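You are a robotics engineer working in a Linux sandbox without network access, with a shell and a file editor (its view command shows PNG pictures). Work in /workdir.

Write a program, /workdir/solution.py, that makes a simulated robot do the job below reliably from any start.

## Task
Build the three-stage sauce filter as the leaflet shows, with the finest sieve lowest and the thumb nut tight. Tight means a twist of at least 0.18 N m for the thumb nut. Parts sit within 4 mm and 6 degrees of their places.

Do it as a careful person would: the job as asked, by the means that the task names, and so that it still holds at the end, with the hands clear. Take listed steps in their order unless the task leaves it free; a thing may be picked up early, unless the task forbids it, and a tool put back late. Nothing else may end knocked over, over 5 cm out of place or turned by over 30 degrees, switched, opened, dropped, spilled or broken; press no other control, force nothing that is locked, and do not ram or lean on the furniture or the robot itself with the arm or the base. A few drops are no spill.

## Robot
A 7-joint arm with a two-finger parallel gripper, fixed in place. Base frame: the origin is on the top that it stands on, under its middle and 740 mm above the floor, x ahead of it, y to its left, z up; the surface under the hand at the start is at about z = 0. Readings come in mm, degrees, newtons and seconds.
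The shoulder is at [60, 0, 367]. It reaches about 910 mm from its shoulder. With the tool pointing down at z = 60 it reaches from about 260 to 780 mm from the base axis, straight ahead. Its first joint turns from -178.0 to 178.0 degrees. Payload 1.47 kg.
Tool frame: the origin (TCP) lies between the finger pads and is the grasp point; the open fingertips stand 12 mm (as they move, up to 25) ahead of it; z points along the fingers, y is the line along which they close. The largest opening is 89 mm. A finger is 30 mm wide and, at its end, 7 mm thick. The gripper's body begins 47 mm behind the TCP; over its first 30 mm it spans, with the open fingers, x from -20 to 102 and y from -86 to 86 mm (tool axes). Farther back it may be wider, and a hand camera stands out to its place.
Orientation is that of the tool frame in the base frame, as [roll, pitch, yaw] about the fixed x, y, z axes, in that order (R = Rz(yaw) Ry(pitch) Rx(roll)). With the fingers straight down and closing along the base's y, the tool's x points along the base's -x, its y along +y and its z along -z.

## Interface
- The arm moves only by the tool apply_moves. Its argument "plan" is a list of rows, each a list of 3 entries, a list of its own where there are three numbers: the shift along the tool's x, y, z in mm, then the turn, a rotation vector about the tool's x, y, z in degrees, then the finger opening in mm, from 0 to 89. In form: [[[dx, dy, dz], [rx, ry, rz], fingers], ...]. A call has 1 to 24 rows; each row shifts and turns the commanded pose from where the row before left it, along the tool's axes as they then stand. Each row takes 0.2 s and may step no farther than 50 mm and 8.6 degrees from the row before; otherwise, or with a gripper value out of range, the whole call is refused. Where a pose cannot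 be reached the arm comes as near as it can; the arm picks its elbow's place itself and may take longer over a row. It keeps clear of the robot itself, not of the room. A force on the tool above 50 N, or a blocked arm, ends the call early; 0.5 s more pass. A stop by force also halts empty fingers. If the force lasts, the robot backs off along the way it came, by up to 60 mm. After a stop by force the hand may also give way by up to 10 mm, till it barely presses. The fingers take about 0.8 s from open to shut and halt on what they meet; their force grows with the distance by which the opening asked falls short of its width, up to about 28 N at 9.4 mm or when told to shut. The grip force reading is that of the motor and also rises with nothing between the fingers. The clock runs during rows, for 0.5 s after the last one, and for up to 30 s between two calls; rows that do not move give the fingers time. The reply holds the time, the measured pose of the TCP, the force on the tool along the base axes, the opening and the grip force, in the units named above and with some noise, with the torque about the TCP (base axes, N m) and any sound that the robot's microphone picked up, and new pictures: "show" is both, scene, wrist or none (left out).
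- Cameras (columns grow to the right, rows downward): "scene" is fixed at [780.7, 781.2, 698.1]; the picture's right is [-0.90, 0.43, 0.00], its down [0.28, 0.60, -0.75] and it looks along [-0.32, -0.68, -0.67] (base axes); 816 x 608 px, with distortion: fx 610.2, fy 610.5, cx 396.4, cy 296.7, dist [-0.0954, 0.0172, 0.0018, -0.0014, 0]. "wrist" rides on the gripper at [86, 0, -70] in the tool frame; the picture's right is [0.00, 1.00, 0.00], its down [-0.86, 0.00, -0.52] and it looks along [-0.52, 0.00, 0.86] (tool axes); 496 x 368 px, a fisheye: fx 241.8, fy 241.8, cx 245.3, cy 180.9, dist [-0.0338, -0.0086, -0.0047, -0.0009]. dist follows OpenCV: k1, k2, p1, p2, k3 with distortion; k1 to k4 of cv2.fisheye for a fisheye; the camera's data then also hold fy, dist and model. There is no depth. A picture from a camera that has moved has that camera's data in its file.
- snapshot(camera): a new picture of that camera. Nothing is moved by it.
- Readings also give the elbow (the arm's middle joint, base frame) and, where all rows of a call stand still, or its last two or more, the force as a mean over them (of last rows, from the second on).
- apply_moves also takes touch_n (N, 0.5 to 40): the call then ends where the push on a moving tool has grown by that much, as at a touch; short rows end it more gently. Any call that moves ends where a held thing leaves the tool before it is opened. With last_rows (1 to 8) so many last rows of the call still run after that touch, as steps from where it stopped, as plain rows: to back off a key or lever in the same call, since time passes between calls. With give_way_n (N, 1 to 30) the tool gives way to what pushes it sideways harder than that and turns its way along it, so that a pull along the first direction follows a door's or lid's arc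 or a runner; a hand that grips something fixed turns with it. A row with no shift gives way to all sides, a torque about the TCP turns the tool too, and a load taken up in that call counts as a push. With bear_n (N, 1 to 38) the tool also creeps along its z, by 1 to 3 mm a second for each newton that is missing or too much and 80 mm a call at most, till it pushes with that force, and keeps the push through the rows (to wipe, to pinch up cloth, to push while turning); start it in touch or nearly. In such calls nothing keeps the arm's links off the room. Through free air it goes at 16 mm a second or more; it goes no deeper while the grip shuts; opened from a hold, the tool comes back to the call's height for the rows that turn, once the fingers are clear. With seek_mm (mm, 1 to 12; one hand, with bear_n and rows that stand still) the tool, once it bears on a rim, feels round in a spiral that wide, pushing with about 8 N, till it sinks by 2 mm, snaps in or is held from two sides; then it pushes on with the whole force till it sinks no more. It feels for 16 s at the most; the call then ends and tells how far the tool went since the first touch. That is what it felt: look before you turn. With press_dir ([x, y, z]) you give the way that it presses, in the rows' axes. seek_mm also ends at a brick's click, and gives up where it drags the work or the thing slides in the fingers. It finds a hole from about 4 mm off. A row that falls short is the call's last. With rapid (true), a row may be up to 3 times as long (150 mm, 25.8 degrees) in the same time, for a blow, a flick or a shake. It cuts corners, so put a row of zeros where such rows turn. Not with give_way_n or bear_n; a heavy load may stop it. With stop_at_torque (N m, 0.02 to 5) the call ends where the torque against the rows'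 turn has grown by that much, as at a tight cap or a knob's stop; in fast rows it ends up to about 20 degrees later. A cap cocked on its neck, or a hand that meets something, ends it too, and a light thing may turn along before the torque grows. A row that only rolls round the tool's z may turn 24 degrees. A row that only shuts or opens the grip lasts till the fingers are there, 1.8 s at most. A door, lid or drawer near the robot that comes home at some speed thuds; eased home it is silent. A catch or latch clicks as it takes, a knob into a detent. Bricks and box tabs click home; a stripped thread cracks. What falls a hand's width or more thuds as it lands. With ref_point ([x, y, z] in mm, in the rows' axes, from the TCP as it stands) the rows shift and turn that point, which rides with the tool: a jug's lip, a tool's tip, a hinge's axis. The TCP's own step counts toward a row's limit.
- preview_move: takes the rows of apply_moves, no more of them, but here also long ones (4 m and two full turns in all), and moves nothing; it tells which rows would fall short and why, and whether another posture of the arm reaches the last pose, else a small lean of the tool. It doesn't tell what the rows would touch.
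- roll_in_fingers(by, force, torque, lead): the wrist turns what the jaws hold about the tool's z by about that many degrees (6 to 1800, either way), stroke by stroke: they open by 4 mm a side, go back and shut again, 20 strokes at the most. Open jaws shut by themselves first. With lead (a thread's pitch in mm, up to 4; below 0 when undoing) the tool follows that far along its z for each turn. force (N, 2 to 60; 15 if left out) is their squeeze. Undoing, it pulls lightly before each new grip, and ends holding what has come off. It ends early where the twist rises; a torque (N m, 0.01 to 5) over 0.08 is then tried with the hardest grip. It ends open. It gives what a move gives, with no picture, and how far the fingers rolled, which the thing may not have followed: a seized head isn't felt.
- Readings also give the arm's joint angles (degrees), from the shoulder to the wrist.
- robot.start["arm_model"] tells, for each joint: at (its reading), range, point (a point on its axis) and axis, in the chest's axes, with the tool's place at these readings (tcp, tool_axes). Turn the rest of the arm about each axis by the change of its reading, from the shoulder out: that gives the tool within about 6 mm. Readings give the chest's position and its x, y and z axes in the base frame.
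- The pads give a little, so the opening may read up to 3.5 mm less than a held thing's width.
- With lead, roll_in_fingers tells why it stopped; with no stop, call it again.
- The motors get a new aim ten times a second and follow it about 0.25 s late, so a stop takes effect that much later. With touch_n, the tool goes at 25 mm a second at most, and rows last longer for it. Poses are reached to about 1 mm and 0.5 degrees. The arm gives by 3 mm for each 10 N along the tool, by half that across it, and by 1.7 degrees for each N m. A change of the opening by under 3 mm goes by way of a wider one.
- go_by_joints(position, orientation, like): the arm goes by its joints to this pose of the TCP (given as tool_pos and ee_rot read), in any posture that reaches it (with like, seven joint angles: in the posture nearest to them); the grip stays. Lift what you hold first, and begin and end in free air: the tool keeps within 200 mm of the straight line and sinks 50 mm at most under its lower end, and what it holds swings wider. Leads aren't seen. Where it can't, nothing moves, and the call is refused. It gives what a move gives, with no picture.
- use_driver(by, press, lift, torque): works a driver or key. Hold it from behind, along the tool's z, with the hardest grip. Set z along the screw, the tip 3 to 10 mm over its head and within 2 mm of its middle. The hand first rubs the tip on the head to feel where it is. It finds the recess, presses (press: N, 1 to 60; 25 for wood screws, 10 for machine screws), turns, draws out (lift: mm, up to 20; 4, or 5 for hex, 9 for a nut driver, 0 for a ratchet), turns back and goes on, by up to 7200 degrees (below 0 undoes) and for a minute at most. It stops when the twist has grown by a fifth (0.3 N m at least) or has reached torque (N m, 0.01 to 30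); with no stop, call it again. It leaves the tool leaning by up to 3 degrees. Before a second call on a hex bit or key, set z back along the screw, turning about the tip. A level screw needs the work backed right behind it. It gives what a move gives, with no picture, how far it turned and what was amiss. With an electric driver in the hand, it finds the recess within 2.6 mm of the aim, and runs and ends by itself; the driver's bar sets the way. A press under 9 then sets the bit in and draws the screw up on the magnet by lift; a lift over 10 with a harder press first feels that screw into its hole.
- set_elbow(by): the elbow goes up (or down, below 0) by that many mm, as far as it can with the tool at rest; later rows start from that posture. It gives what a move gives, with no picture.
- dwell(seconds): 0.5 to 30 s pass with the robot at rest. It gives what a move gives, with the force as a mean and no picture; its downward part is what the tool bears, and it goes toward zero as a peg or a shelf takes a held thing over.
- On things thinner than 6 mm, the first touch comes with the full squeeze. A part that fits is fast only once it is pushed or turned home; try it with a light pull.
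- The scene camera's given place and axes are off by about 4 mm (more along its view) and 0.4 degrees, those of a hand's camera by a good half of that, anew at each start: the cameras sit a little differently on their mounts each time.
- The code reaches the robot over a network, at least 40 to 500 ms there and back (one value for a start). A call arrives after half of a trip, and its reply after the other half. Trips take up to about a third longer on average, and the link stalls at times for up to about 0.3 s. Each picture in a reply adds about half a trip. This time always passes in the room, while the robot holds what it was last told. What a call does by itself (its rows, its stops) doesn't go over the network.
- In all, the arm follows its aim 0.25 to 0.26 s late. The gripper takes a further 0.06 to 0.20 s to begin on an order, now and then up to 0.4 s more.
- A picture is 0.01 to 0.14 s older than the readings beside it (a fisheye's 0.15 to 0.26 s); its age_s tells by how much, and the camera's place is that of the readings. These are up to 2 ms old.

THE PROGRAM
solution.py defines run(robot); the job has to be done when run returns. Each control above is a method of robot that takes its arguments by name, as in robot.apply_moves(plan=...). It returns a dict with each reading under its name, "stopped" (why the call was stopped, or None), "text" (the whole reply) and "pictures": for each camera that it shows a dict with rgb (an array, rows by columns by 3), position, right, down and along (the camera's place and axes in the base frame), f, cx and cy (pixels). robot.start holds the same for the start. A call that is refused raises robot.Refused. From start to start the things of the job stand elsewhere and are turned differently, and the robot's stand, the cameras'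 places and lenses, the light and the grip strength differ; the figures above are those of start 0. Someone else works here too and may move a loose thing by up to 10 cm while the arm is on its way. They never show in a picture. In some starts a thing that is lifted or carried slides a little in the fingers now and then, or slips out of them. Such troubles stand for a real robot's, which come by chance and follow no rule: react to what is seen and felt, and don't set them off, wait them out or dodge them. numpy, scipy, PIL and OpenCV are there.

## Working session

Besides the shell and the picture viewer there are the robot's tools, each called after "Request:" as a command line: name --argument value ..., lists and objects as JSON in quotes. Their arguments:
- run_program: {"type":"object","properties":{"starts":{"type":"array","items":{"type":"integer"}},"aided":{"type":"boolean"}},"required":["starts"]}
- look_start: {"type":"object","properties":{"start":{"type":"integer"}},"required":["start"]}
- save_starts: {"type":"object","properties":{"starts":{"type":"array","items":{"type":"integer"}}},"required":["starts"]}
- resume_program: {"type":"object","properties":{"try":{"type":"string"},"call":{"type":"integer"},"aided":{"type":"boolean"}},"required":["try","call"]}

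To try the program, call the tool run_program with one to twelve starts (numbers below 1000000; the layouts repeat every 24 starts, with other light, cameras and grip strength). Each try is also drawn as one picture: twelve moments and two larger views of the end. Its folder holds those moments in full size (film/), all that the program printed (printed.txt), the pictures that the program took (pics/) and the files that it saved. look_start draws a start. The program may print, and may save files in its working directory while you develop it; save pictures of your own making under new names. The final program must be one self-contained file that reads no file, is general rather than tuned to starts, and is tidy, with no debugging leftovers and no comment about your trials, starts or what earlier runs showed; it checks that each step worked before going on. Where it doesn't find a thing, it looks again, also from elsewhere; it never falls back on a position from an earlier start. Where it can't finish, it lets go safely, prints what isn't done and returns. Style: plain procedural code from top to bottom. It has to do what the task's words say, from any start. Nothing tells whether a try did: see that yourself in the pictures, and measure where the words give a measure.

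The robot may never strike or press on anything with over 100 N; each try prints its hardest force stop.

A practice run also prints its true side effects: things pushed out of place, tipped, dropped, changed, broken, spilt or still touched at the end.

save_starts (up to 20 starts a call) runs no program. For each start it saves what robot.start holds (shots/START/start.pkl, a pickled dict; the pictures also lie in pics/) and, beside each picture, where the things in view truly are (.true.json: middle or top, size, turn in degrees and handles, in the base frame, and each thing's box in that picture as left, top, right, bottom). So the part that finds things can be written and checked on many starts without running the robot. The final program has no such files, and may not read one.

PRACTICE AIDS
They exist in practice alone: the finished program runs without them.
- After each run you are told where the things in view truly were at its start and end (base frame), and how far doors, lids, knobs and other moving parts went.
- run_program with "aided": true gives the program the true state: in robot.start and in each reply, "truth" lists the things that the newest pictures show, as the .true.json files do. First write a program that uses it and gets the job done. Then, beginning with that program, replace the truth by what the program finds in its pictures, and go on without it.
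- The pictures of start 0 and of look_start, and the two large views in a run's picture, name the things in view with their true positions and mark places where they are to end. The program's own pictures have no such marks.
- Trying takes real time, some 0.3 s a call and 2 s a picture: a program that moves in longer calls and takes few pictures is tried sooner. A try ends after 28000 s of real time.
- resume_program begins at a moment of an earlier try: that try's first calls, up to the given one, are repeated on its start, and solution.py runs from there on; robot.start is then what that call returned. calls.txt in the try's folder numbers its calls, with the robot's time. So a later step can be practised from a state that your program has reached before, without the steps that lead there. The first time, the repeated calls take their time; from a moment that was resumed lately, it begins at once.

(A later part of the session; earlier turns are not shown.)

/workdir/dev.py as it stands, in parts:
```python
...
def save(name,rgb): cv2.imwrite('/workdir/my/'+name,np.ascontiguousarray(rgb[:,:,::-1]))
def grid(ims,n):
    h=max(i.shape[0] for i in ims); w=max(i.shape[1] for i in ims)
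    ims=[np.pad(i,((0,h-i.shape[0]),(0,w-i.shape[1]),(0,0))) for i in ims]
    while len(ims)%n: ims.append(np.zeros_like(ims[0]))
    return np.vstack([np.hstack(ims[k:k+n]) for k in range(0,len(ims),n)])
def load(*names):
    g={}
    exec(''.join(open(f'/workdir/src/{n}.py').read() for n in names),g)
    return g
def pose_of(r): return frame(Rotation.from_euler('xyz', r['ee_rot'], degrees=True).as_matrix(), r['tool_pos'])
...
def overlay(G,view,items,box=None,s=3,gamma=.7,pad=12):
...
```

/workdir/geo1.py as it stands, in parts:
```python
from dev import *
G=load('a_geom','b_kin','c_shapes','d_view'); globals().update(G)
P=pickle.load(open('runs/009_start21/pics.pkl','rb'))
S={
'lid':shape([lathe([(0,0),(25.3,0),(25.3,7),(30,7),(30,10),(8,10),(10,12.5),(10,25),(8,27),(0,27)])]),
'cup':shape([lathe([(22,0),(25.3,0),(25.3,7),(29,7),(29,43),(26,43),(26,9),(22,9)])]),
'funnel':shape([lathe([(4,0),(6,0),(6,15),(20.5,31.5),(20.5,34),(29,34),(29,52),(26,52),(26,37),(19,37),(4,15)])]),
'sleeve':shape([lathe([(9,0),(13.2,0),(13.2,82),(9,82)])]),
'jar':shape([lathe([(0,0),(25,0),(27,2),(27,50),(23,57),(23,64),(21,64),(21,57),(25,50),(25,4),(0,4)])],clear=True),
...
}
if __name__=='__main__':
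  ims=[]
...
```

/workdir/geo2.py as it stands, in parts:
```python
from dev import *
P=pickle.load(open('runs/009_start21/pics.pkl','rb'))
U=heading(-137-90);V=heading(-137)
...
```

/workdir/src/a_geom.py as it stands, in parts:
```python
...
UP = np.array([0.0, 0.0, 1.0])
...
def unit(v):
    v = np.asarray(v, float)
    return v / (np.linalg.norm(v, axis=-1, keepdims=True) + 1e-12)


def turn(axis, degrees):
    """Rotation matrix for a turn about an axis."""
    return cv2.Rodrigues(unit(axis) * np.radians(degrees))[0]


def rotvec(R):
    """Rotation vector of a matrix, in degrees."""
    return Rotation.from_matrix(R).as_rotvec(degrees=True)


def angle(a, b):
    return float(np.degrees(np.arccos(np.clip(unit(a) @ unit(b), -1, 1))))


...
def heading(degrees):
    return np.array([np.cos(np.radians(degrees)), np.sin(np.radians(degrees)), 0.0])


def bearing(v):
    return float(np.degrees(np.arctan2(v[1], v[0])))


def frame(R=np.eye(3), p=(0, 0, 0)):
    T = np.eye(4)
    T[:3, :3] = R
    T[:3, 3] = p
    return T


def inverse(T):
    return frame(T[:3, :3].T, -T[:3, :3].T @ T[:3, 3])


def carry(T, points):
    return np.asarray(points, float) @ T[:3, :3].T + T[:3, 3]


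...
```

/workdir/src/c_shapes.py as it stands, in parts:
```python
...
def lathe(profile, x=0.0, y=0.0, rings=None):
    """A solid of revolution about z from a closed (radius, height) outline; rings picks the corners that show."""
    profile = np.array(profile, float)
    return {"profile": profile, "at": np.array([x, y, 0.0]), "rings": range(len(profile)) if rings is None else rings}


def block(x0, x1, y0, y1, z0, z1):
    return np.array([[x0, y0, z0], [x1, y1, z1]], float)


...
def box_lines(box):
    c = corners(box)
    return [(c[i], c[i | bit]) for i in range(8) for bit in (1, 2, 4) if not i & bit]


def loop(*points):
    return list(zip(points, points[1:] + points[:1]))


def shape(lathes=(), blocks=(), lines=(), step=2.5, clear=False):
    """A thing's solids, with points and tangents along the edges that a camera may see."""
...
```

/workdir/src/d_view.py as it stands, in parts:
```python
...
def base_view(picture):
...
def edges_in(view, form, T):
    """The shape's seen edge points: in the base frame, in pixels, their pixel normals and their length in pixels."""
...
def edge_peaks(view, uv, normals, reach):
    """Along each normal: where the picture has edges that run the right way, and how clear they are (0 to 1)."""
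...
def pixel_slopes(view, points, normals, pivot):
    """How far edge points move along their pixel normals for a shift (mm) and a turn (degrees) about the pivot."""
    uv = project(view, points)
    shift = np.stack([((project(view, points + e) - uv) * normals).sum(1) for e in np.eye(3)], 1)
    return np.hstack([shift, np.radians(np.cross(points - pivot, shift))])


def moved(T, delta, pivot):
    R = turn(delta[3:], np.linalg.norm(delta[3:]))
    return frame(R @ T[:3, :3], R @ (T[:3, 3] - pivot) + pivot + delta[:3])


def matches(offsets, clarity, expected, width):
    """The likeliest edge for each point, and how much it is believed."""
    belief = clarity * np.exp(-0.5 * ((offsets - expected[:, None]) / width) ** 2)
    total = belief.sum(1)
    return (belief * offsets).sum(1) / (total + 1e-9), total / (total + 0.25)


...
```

View /workdir/my/a.png

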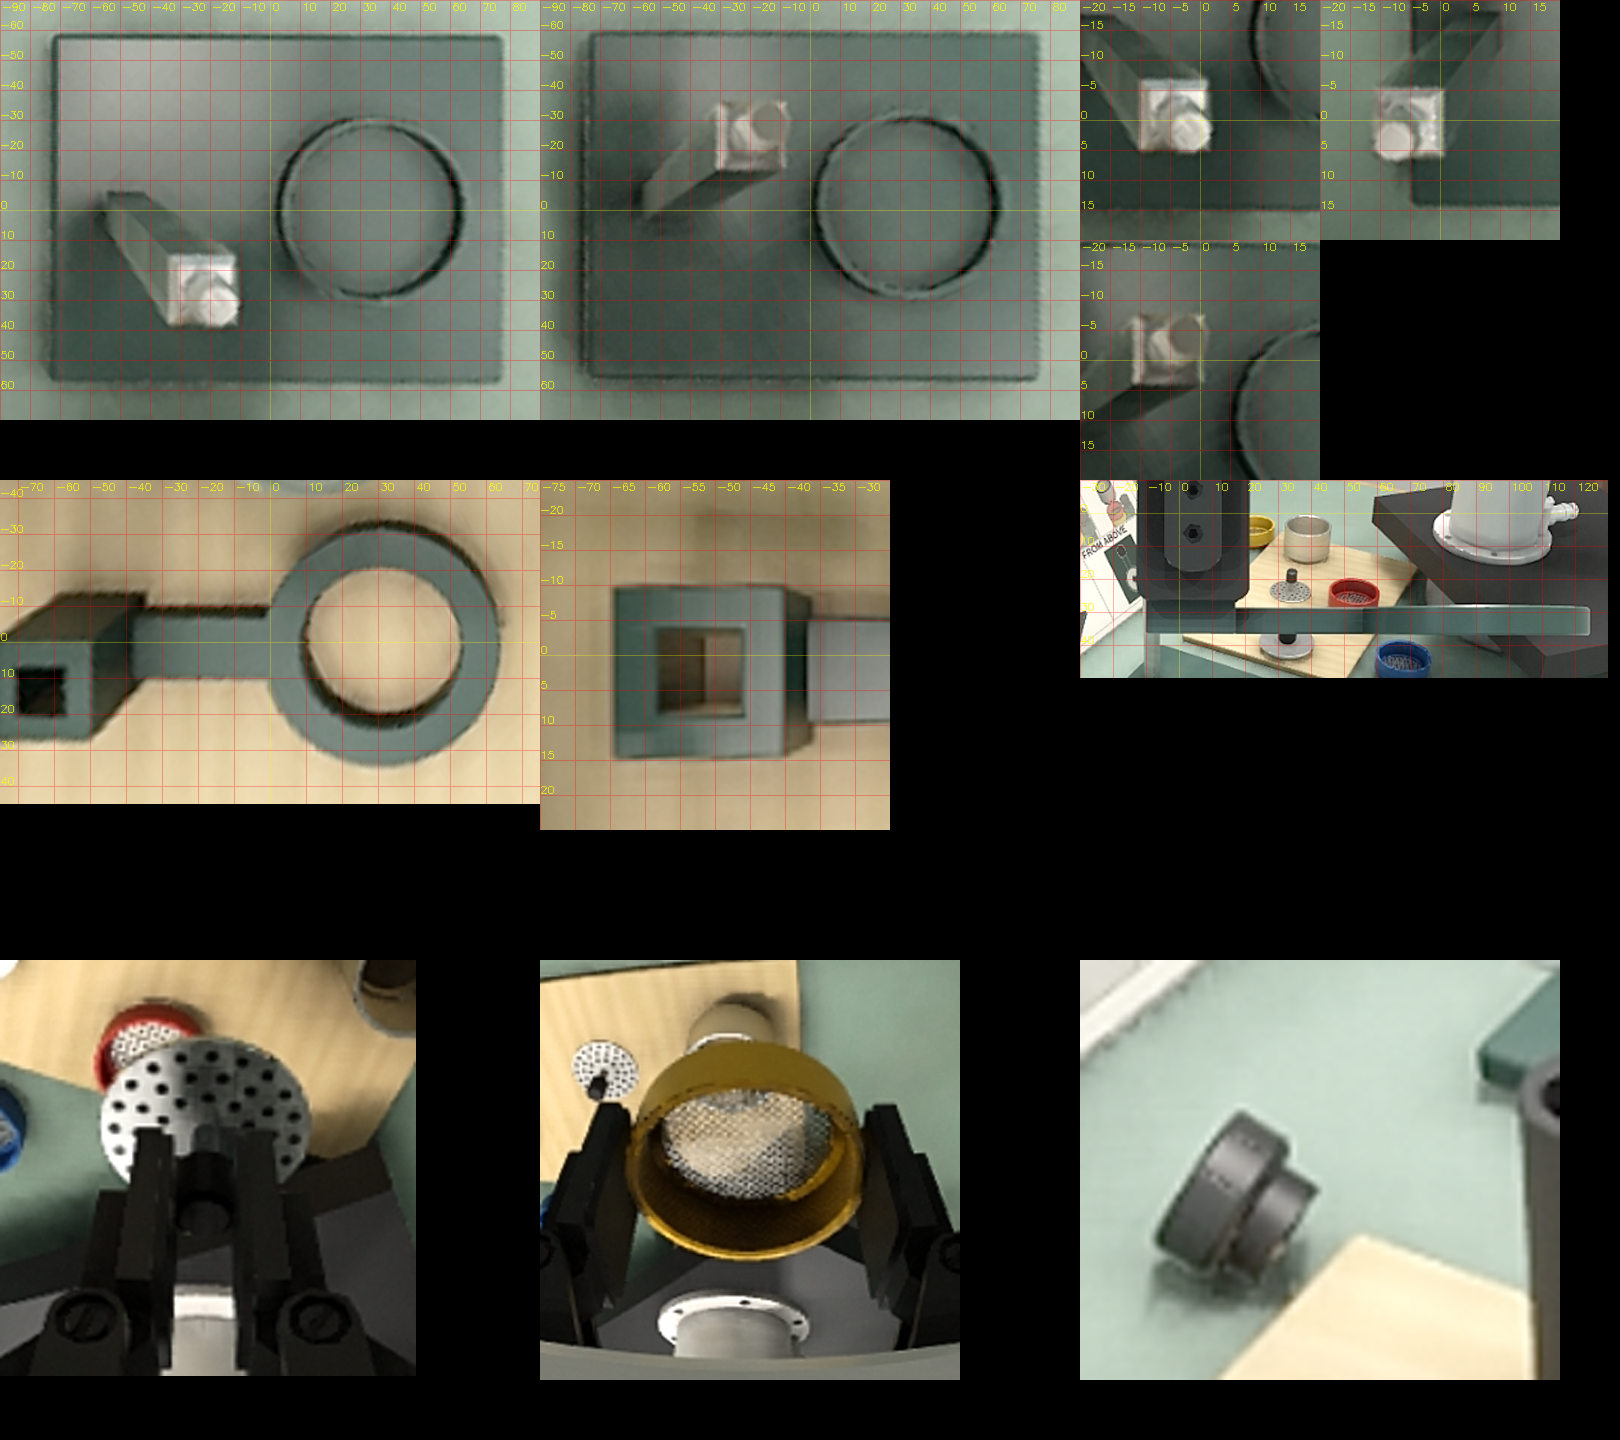

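```bash
cd /workdir; cat >> src/d_view.py <<'EOF'


def remount(view, mount):
    """Applies a correction of the camera's mount (a pose in the camera's own axes) to a view."""
    view.setdefault("told", view["T"])
    view["T"] = view["told"] @ mount


def calibrate(views, things, mount, spread, widths=(4, 2.5, 1.5, 1.0, 0.7)):
    """Finds a camera's mounting error together with the poses of things, each given as [shape, pose, slack].
    A pose of None stands for the hand itself."""
    slack = np.concatenate([spread] + [thing[2] for thing in things])
    prior = np.diag(1 / slack ** 2)
    gone = np.zeros(len(slack))
    gone[:6] = [*mount[:3, 3], *rotvec(mount[:3, :3])]
    for width in widths:
        rows = []
        for view in views:
            remount(view, mount)
            R, eye = view["T"][:3, :3], view["T"][:3, 3]
            for i, (form, T, _) in enumerate(things):
                seen = view if T is not None else dict(view, free=view["lens"])
                if T is None:
                    form, T = form(view["opening"]), view["tool"]
                points, uv, normals, length = edges_in(seen, form, T)
                if not len(points):
                    continue
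                slopes = np.zeros((len(points), len(slack)))
                slopes[:, :6] = -(pixel_slopes(view, points, normals, eye).reshape(-1, 2, 3) @ R).reshape(-1, 6)
                slopes[:, 6 * i + 6:6 * i + 12] = pixel_slopes(view, points, normals, T[:3, 3])
                weight = np.minimum(length, 3) / 6 / (1 if seen is view else len(views))
                rows.append((slopes, weight, *edge_peaks(seen, uv, normals, np.ceil(2.5 * width + 1))))
        slopes, weight, offsets, clarity = (np.concatenate(column) for column in zip(*rows))
        delta = np.zeros(len(slack))
        for _ in range(6):
            target, belief = matches(offsets, clarity, slopes @ delta, width)
            w = slopes.T * (weight * belief / width ** 2)
            delta = np.linalg.solve(w @ slopes + prior, w @ target - prior @ gone)
        gone += delta
        mount = mount @ moved(np.eye(4), delta[:6], np.zeros(3))
        for i, thing in enumerate(things):
            if thing[1] is not None:
                thing[1] = moved(thing[1], delta[6 * i + 6:6 * i + 12], thing[1][:3, 3])
    for view in views:
        remount(view, mount)
    return mount
EOF
cat > geo3.py <<'EOF'
from dev import *
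G=load('a_geom','b_kin','c_shapes','d_view'); globals().update(G)
P=pickle.load(open('runs/009_start21/pics.pkl','rb'))
def wv(i):
    v=base_view(P[i][1]); v['free'][205:]=0; Y,X=np.mgrid[:368,:496]; v['free'][np.hypot(X-245,Y-181)>240]=0; return v
def rect(x0,x1,y0,y1,z): return loop((x0,y0,z),(x1,y0,z),(x1,y1,z),(x0,y1,z))
def group_offsets(views,form,T,groups):
    # groups: name -> (selector(points), [direction fields])
    for name,(sel,dirs) in groups.items():
        A=[];O=[];C=[]
        for v,T_ in zip(views,T if isinstance(T,list) else [T]*len(views)):
            pts,uv,n,l=edges_in(v,form,T_); loc=carry(inverse(T_),pts); m=sel(loc)
            if m.sum()==0: continue
            sl=pixel_slopes(v,pts[m],n[m],np.zeros(3))[:,:3]@T_[:3,:3]
            A.append(np.stack([(sl*d(loc[m])).sum(1) for d in dirs],1)); o,c=edge_peaks(v,uv[m],n[m],5); O.append(o);C.append(c)
        if not A: continue
        A,O,C=map(np.concatenate,(A,O,C)); d=np.zeros(A.shape[1])
        for w in (1.5,1,1,.7,.7,.7,.5,.5):
            t,b=matches(O,C,A@d,w); d=np.linalg.solve((A.T*b)@A+.3*np.eye(len(d)),(A.T*b)@t)
        print('  ',name,d,'n',len(A),'belief %.2f'%b.mean())
Z=lambda p:np.tile(UP,(len(p),1)); X=lambda p:np.tile([1.,0,0],(len(p),1)); Y=lambda p:np.tile([0,1.,0],(len(p),1))
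SY=lambda p:Y(p)*np.sign(p[:,1:2]); SX=lambda p:X(p)*np.sign(p[:,:1])
def RAD(x=0): return lambda p:unit((p-[x,0,0])*[1,1,0])
def SQ(p): return np.where(abs(p[:,:1])>abs(p[:,1:2]),SX(p),SY(p))
def ring(r,z,x=0): return (lambda p:(abs(np.hypot(p[:,0]-x,p[:,1])-r)<.05)&(abs(p[:,2]-z)<.05),[RAD(x),Z])
def rings(f,k=0): 
    s=f['lathes'][k]; return {f'ring {r},{z}':ring(r,z,s['at'][0]) for r,z in s['profile'][list(s['rings'])] if r>0}
if __name__=='__main__':
  L=83;H=12;PT=118;PW=6
  stand=shape([lathe([(28,H),(31,H),(31,H+4),(28,H+4)],L,rings=[0,1,2,3]),lathe([(0,PT),(4,PT),(4,129),(0,129)],rings=[2])],[block(-27.5,127.5,-60,60,0,H),block(-PW,PW,-PW,PW,H,PT)],rect(-27.5,127.5,-60,60,H)+rect(-27.5,127.5,-60,60,0)+box_lines(block(-PW,PW,-PW,PW,H,PT)))
  U=heading(-137-90); T=frame(turn(UP,-227),np.array([424,65,0])-U*50)
  views=[wv(i) for i in (0,1,2,3,21,33,34,35)]
  things=[[stand,T,[5,5,.01,.01,.01,2]]]
  m=calibrate(views,things,np.eye(4),[2.5,2.5,4,.25,.25,.25],widths=(6,4,4,2.5,2.5,1.5,1,.7,.7)); T=things[0][1]
  print(m[:3,3],rotvec(m[:3,:3]),carry(T,[50,0,0]),bearing(T[:3,0]))
  e=lambda a,b:abs(a-b)<.02
  g={'top sides':(lambda p:e(p[:,2],H)&e(abs(p[:,1]),60),[SY,Z]),'top back':(lambda p:e(p[:,2],H)&e(p[:,0],-27.5),[X,Z]),'top front':(lambda p:e(p[:,2],H)&e(p[:,0],127.5),[X,Z]),
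   'bot sides':(lambda p:e(p[:,2],0)&e(abs(p[:,1]),60),[SY,Z]),
   'post top':(lambda p:e(p[:,2],PT),[SQ,Z,X,Y]),'post sides':(lambda p:(p[:,2]>H+1)&(p[:,2]<PT-1)&(p[:,0]<10),[lambda p:SX(p)+SY(p),X,Y]),
   'seat':(lambda p:(p[:,0]>40)&(p[:,0]<120)&(abs(p[:,1])<40),[X,Y,Z]),**rings(stand),**rings(stand,1)}
  group_offsets(views,stand,T,g)
  pickle.dump(m,open('my/m21.pkl','wb'))
  save('a.png',grid([overlay(G,v,[(stand,T)],s=560) for v in views[:6]],3))
EOF
python3 geo3.py
```

```text
[ 1.25 -0.98 -4.34] [-0.43 -0.06 -0.08] [424.67  65.07   0.  ] 133.0199359954762
   top sides [-0.77 -0.13] n 644 belief 0.66
   top back [-0.61  2.45] n 234 belief 0.41
   top front [-0.34  2.27] n 214 belief 0.64
   bot sides [-0.5  -3.05] n 199 belief 0.39
   post top [ 0.12  0.08 -0.24 -0.28] n 49 belief 0.53
   post sides [-0.02 -0.05 -0.14] n 588 belief 0.47
   seat [ 0.02  0.22 -0.03] n 1302 belief 0.46
   ring 28.0,12.0 [0.34 0.58] n 229 belief 0.55
   ring 31.0,12.0 [ 0.11 -0.19] n 202 belief 0.54
   ring 31.0,16.0 [-0.71 -0.15] n 447 belief 0.54
   ring 28.0,16.0 [ 1.15 -0.72] n 412 belief 0.42
   ring 4.0,129.0 [-1.01 -1.87] n 40 belief 0.40Traceback (most recent call last):
  File "/workdir/geo3.py", line 43, in <module>
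    save('a.png',grid([overlay(G,v,[(stand,T)],s=560) for v in views[:6]],3))
                       ~~~~~~~^^^^^^^^^^^^^^^^^^^^^^^
  File "/workdir/dev.py", line 52, in overlay
    a=np.vstack(uvs); lo=np.maximum(a.min(0)-pad,0).astype(int); hi=(a.max(0)+pad).astype(int); box=(*lo,*hi)
                                    ~~~~~^^^
    return umr_minimum(a, axis, None, out, keepdims, initial, where)
ValueError: zero-size array to reduction operation minimum which has no identity
```

View /workdir/my/a.png

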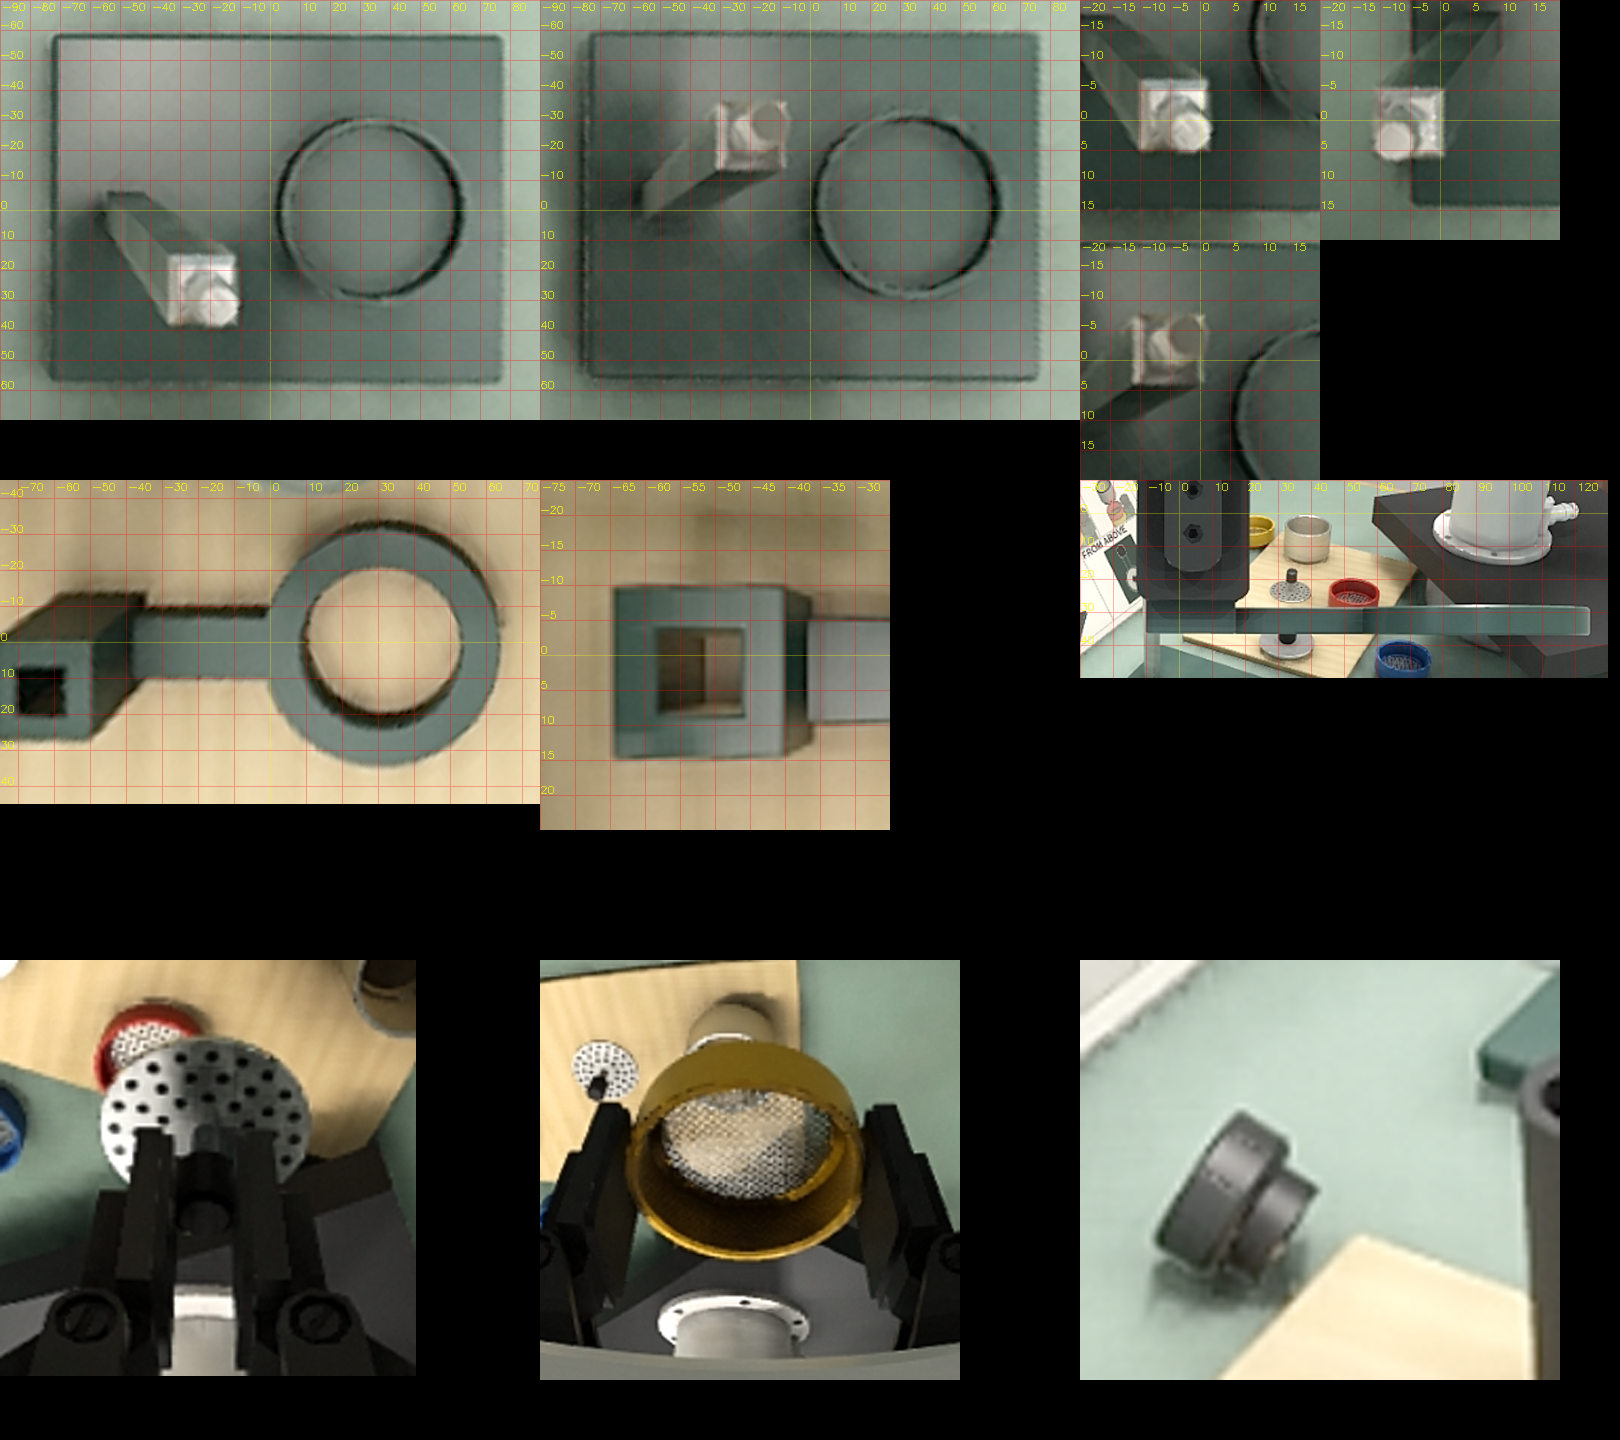

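```bash
cd /workdir; cat > geo4.py <<'EOF'
from geo3 import *
from geo1 import S
m=pickle.load(open('my/m21.pkl','rb'))
def cv(i):
    v=wv(i); remount(v,m); return v
S['arm']=shape([lathe([(22,0),(34,0),(34,8),(22,8)],83)],[block(-13,13,-13,13,0,26),block(13,52,-8,8,0,8)],box_lines(block(-13,13,-13,13,0,26))+rect(-6.7,6.7,-6.7,6.7,26)+[((13,y,z),(50,y,z)) for y in (-8,8) for z in (0,8)])
S['nut']=shape([lathe([(0,0),(11,0),(11,9),(15.5,9),(16.5,10),(16.5,22),(15.5,23),(0,23)],rings=[1,4,5])])
S['holder']=shape([lathe([(21,0),(27,0),(27,36),(21,36)])])
ims=[]
for n,idx,p,R in (('lid',(3,4),(306,11,10),None),('plate',(7,8),(256,-96,10),None),('yellow',(7,3),(202,-39,10),None),('cup',(13,14),(203,-172,10),None),('funnel',(17,18),(488,243,12),None),('sleeve',(21,22),(522,170,10),None),('jar',(25,26),(722,223,0),None),('arm',(25,29,30),(612,228,10),turn(UP,45)),('nut',(33,34,35),(572,99,10),turn(heading(18+20),63))):
    vs=[cv(i) for i in idx]
    if n=='nut':
        best=None
        for b in range(0,360,20):
            R=turn(heading(b),63); T=frame(R,np.array([578,92,15])-R@[0,0,11.5]); T=fit(S[n],T,vs,[5,5,5,8,8,8],widths=(4,2.5,1.5,1))
            sc=0
            for v in vs:
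                _,uv,nn,l=edges_in(v,S[n],T); o,c=edge_peaks(v,uv,nn,2); sc+=(c*np.exp(-o*o)).max(1).sum()
            if best is None or sc>best[0]: best=(sc,T)
        T=best[1]
    else: T=fit(S[n],frame(np.eye(3) if R is None else R,p),vs,[5,5,5,3,3,3],widths=(4,2.5,1.5,1,.7,.7))
    print(n,T[:3,3]-p,angle(T[:3,2],UP))
    g=rings(S[n])
    if n=='arm':
        e=lambda a,b:abs(a-b)<.02
        g.update({'top':(lambda p:e(p[:,2],26)&(abs(p[:,:2]).max(1)>12),[SQ,Z]),'hole':(lambda p:e(p[:,2],26)&(abs(p[:,:2]).max(1)<12),[SQ,X,Y]),'bar':(lambda p:e(p[:,2],8)&(p[:,0]>14)&(p[:,0]<48),[SY,Z])})
    group_offsets(vs,S[n],T,g)
    ims.append(overlay(G,vs[-1 if n not in('arm','yellow') else 0],[(S[n],T)],s=400))
ims.append(overlay(G,vs[1],[(S[n],T)],s=400))
ims.append(overlay(G,vs[0],[(S[n],T)],s=400))
save('a.png',grid(ims,4))
EOF
python3 geo4.py | sed 's/ belief//; s/   ring//' | paste -sd' ' | sed 's/\(lid\|plate\|yellow\|cup\|funnel\|sleeve\|jar\|arm\|nut\) /\n\1 /g'
```

```text
lid [-0.98  0.91 -1.86] 0.8754901110012129  30.0,7.0 [-0.02  3.02] n 50 0.69  30.0,10.0 [-0.13 -0.08] n 144 0.69  10.0,12.5 [0.11 0.84] n 22 0.68  10.0,25.0 [-0.09 -0.26] n 50 0.56  8.0,27.0 [0.63 0.54] n 40 0.54 
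plate [-2.19  1.69 -2.62] 0.8403935800598133  25.0,0.0 [-0.1   1.78] n 47 0.61  25.0,2.0 [-0.14  0.27] n 119 0.62  3.0,2.0 [-0.31  0.47] n 6 0.49  6.5,17.0 [ 0.   -0.61] n 15 0.57  6.5,31.0 [-0.81 -0.59] n 32 0.41 
yellow [-1.97  1.79 -1.19] 1.8051921159735844  22.0,0.0 [ 0.38 -0.01] n 21 0.23  25.3,0.0 [-0.39  0.34] n 10 0.71  29.0,7.0 [-0.38 -0.85] n 41 0.56  29.0,25.0 [-0.07 -0.2 ] n 38 0.29  26.0,25.0 [0.33 0.45] n 34 0.50  26.0,9.0 [-0.14 -0.25] n 11 0.53  22.0,9.0 [-0.36 -0.57] n 18 0.48 
cup [-1.98  3.26 -2.27] 1.0447591945394032  22.0,0.0 [0.24 0.7 ] n 62 0.57  29.0,7.0 [0.22 0.96] n 47 0.64  29.0,43.0 [-0.21  0.37] n 115 0.68  26.0,43.0 [0.74 1.07] n 106 0.57  26.0,9.0 [ 0.04 -0.92] n 73 0.64  22.0,9.0 [ 0.9  -1.42] n 77 0.54 
funnel [-0.98  1.25 -1.32] 0.47596227049762274  4.0,0.0 [0.24 0.2 ] n 5 0.62  29.0,34.0 [0.03 0.29] n 48 0.56  29.0,52.0 [-0.31 -0.25] n 119 0.71  26.0,52.0 [ 0.37 -0.25] n 109 0.54  26.0,37.0 [-0.19  2.14] n 71 0.36  19.0,37.0 [ 0.34 -0.04] n 94 0.73  4.0,15.0 [0.5  0.47] n 20 0.60 
sleeve [-0.81  1.32  1.76] 0.6805874377965399  13.2,0.0 [ 0.02 -0.32] n 28 0.73  13.2,82.0 [-0.04  0.21] n 56 0.57  9.0,82.0 [0.45 0.06] n 40 0.72 
jar [-1.31  1.69 -1.71] 0.1684598211191778  25.0,0.0 [1.81 0.67] n 124 0.50  27.0,2.0 [-0.12 -1.08] n 134 0.48  27.0,50.0 [0.02 0.4 ] n 111 0.34  23.0,57.0 [0.16 1.7 ] n 91 0.36  23.0,64.0 [ 0.32 -0.75] n 87 0.52  21.0,64.0 [-0.32 -0.1 ] n 79 0.47  21.0,57.0 [-0.46  2.04] n 83 0.38  25.0,50.0 [-0.39  0.75] n 104 0.23  25.0,4.0 [ 0.08 -0.01] n 124 0.47 
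arm [-0.75  1.39 -1.35] 0.6463295294444057  22.0,0.0 [0.37 0.92] n 87 0.76  34.0,0.0 [-0.51 -0.63] n 42 0.62  34.0,8.0 [-0.16 -0.19] n 206 0.60  22.0,8.0 [0.98 0.05] n 130 0.65    top [-0.03 -0.61] n 68 0.69    hole [0.06 0.6  0.02] n 40 0.49    bar [0.93 0.91] n 73 0.66 
nut [-3.5   0.45  0.08] 68.13638259413881  11.0,0.0 [-0.03 -0.28] n 37 0.50  16.5,10.0 [-0.6  -0.07] n 57 0.40  16.5,22.0 [-0.06  0.06] n 75 0.36
```

View /workdir/my/a.png

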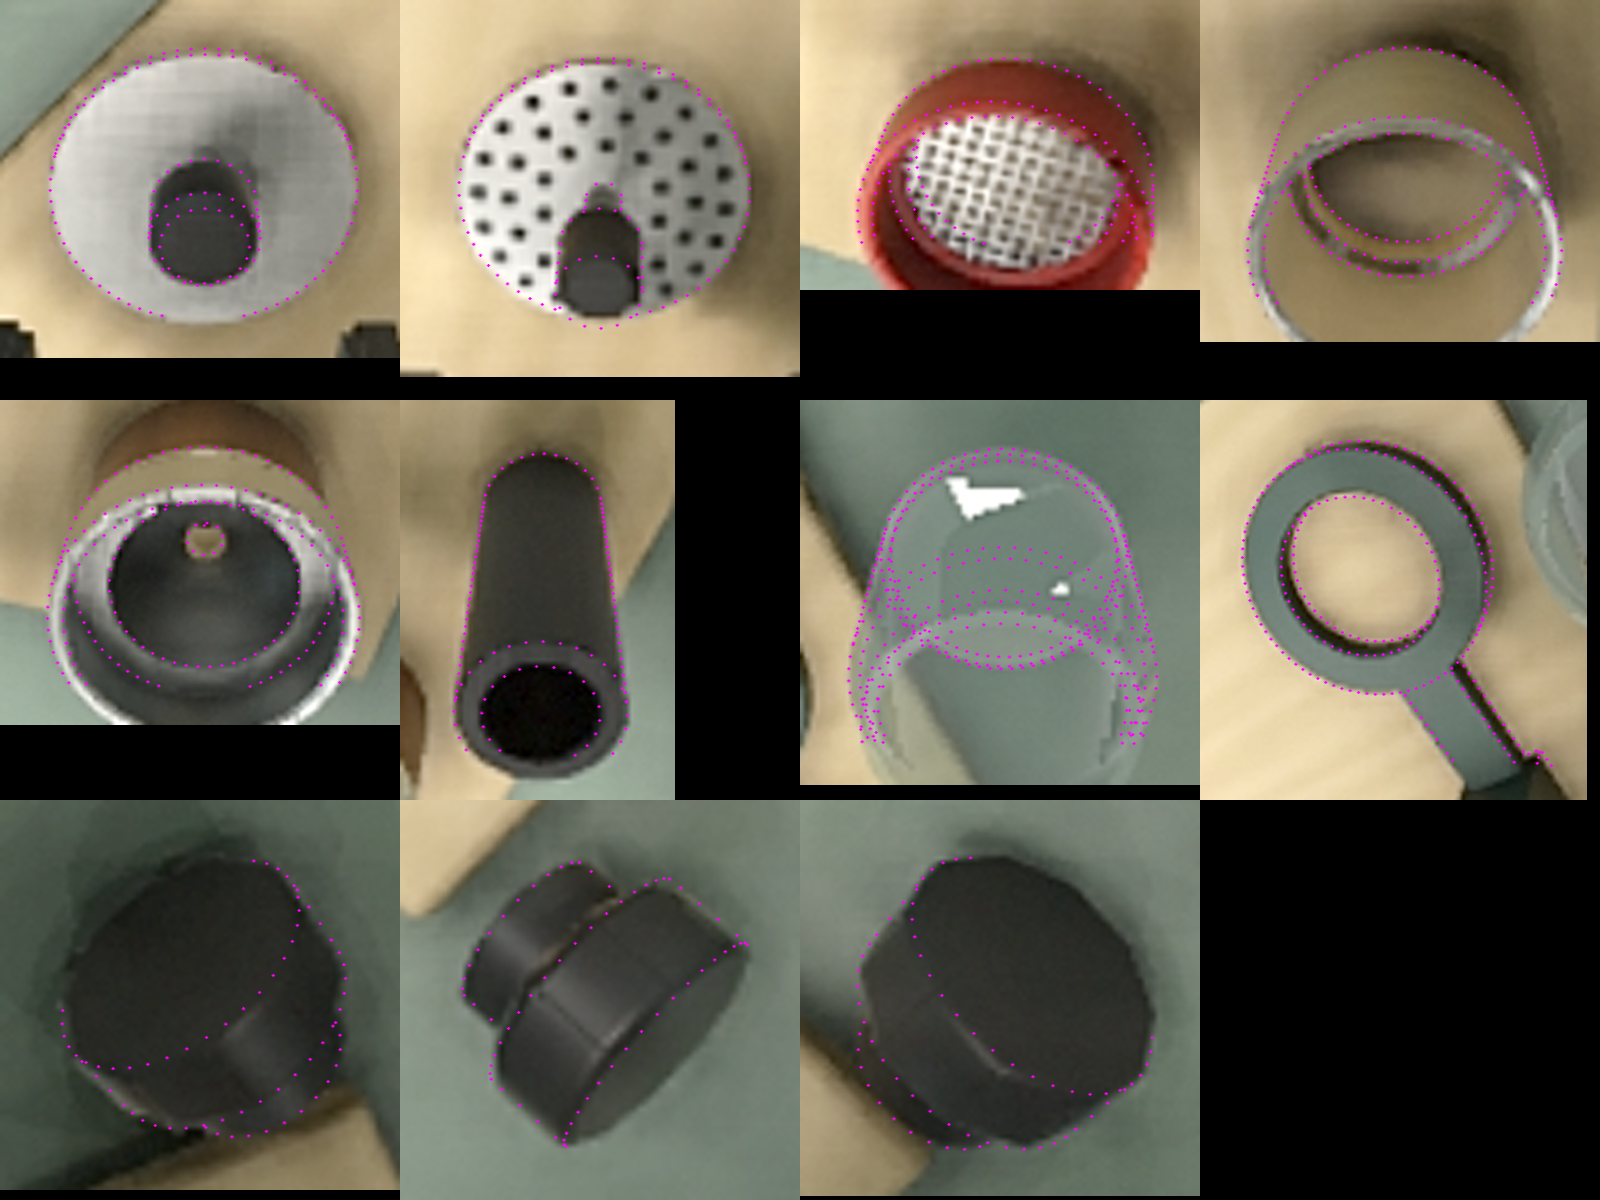

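```bash
cd /workdir; cat > geo5.py <<'EOF'
from geo3 import *
m=pickle.load(open('my/m21.pkl','rb'))
def tip(g): return 12+np.sqrt(55**2-(g/2-9)**2)-42.04
def fingers(g):
    t=tip(g); B=[];Ls=[]
    for s in (-1,1):
        b=block(-15,15,*sorted((s*g/2,s*(g/2+7))),t-41,t); B.append(b); Ls+=box_lines(b)
        b=block(-9,9,*sorted((s*(g/2+7),s*(g/2+13))),t-41,t-10); B.append(b); Ls+=box_lines(b)
    return shape([],B,Ls,step=1.5)
if __name__=='__main__':
  ims=[]
  for i in (0,4,33,9):
    v=base_view(P[i][1]); remount(v,m); st=P[i][2]; print(st['opening'], (inverse(pose_of(st))@v['told'])[:3].ravel())
    ims.append(overlay(G,v,[(fingers(st['opening']),pose_of(st))],box=(90,180,400,345),s=2.6,gamma=.45))
  save('a.png',grid(ims,2))
EOF
python3 geo5.py
```

```text
88.8 [ -0.    -0.85  -0.52  85.2    1.    -0.     0.    -1.46  -0.    -0.52   0.85 -69.29]
40.5 [  0.    -0.86  -0.52  85.02   1.     0.     0.    -1.25  -0.    -0.52   0.86 -69.45]
39.7 [ -0.    -0.86  -0.52  84.88   1.    -0.    -0.    -1.13  -0.    -0.52   0.86 -69.75]
12.6 [ -0.    -0.86  -0.52  84.67   1.    -0.     0.    -0.89  -0.    -0.52   0.86 -69.3 ]
```

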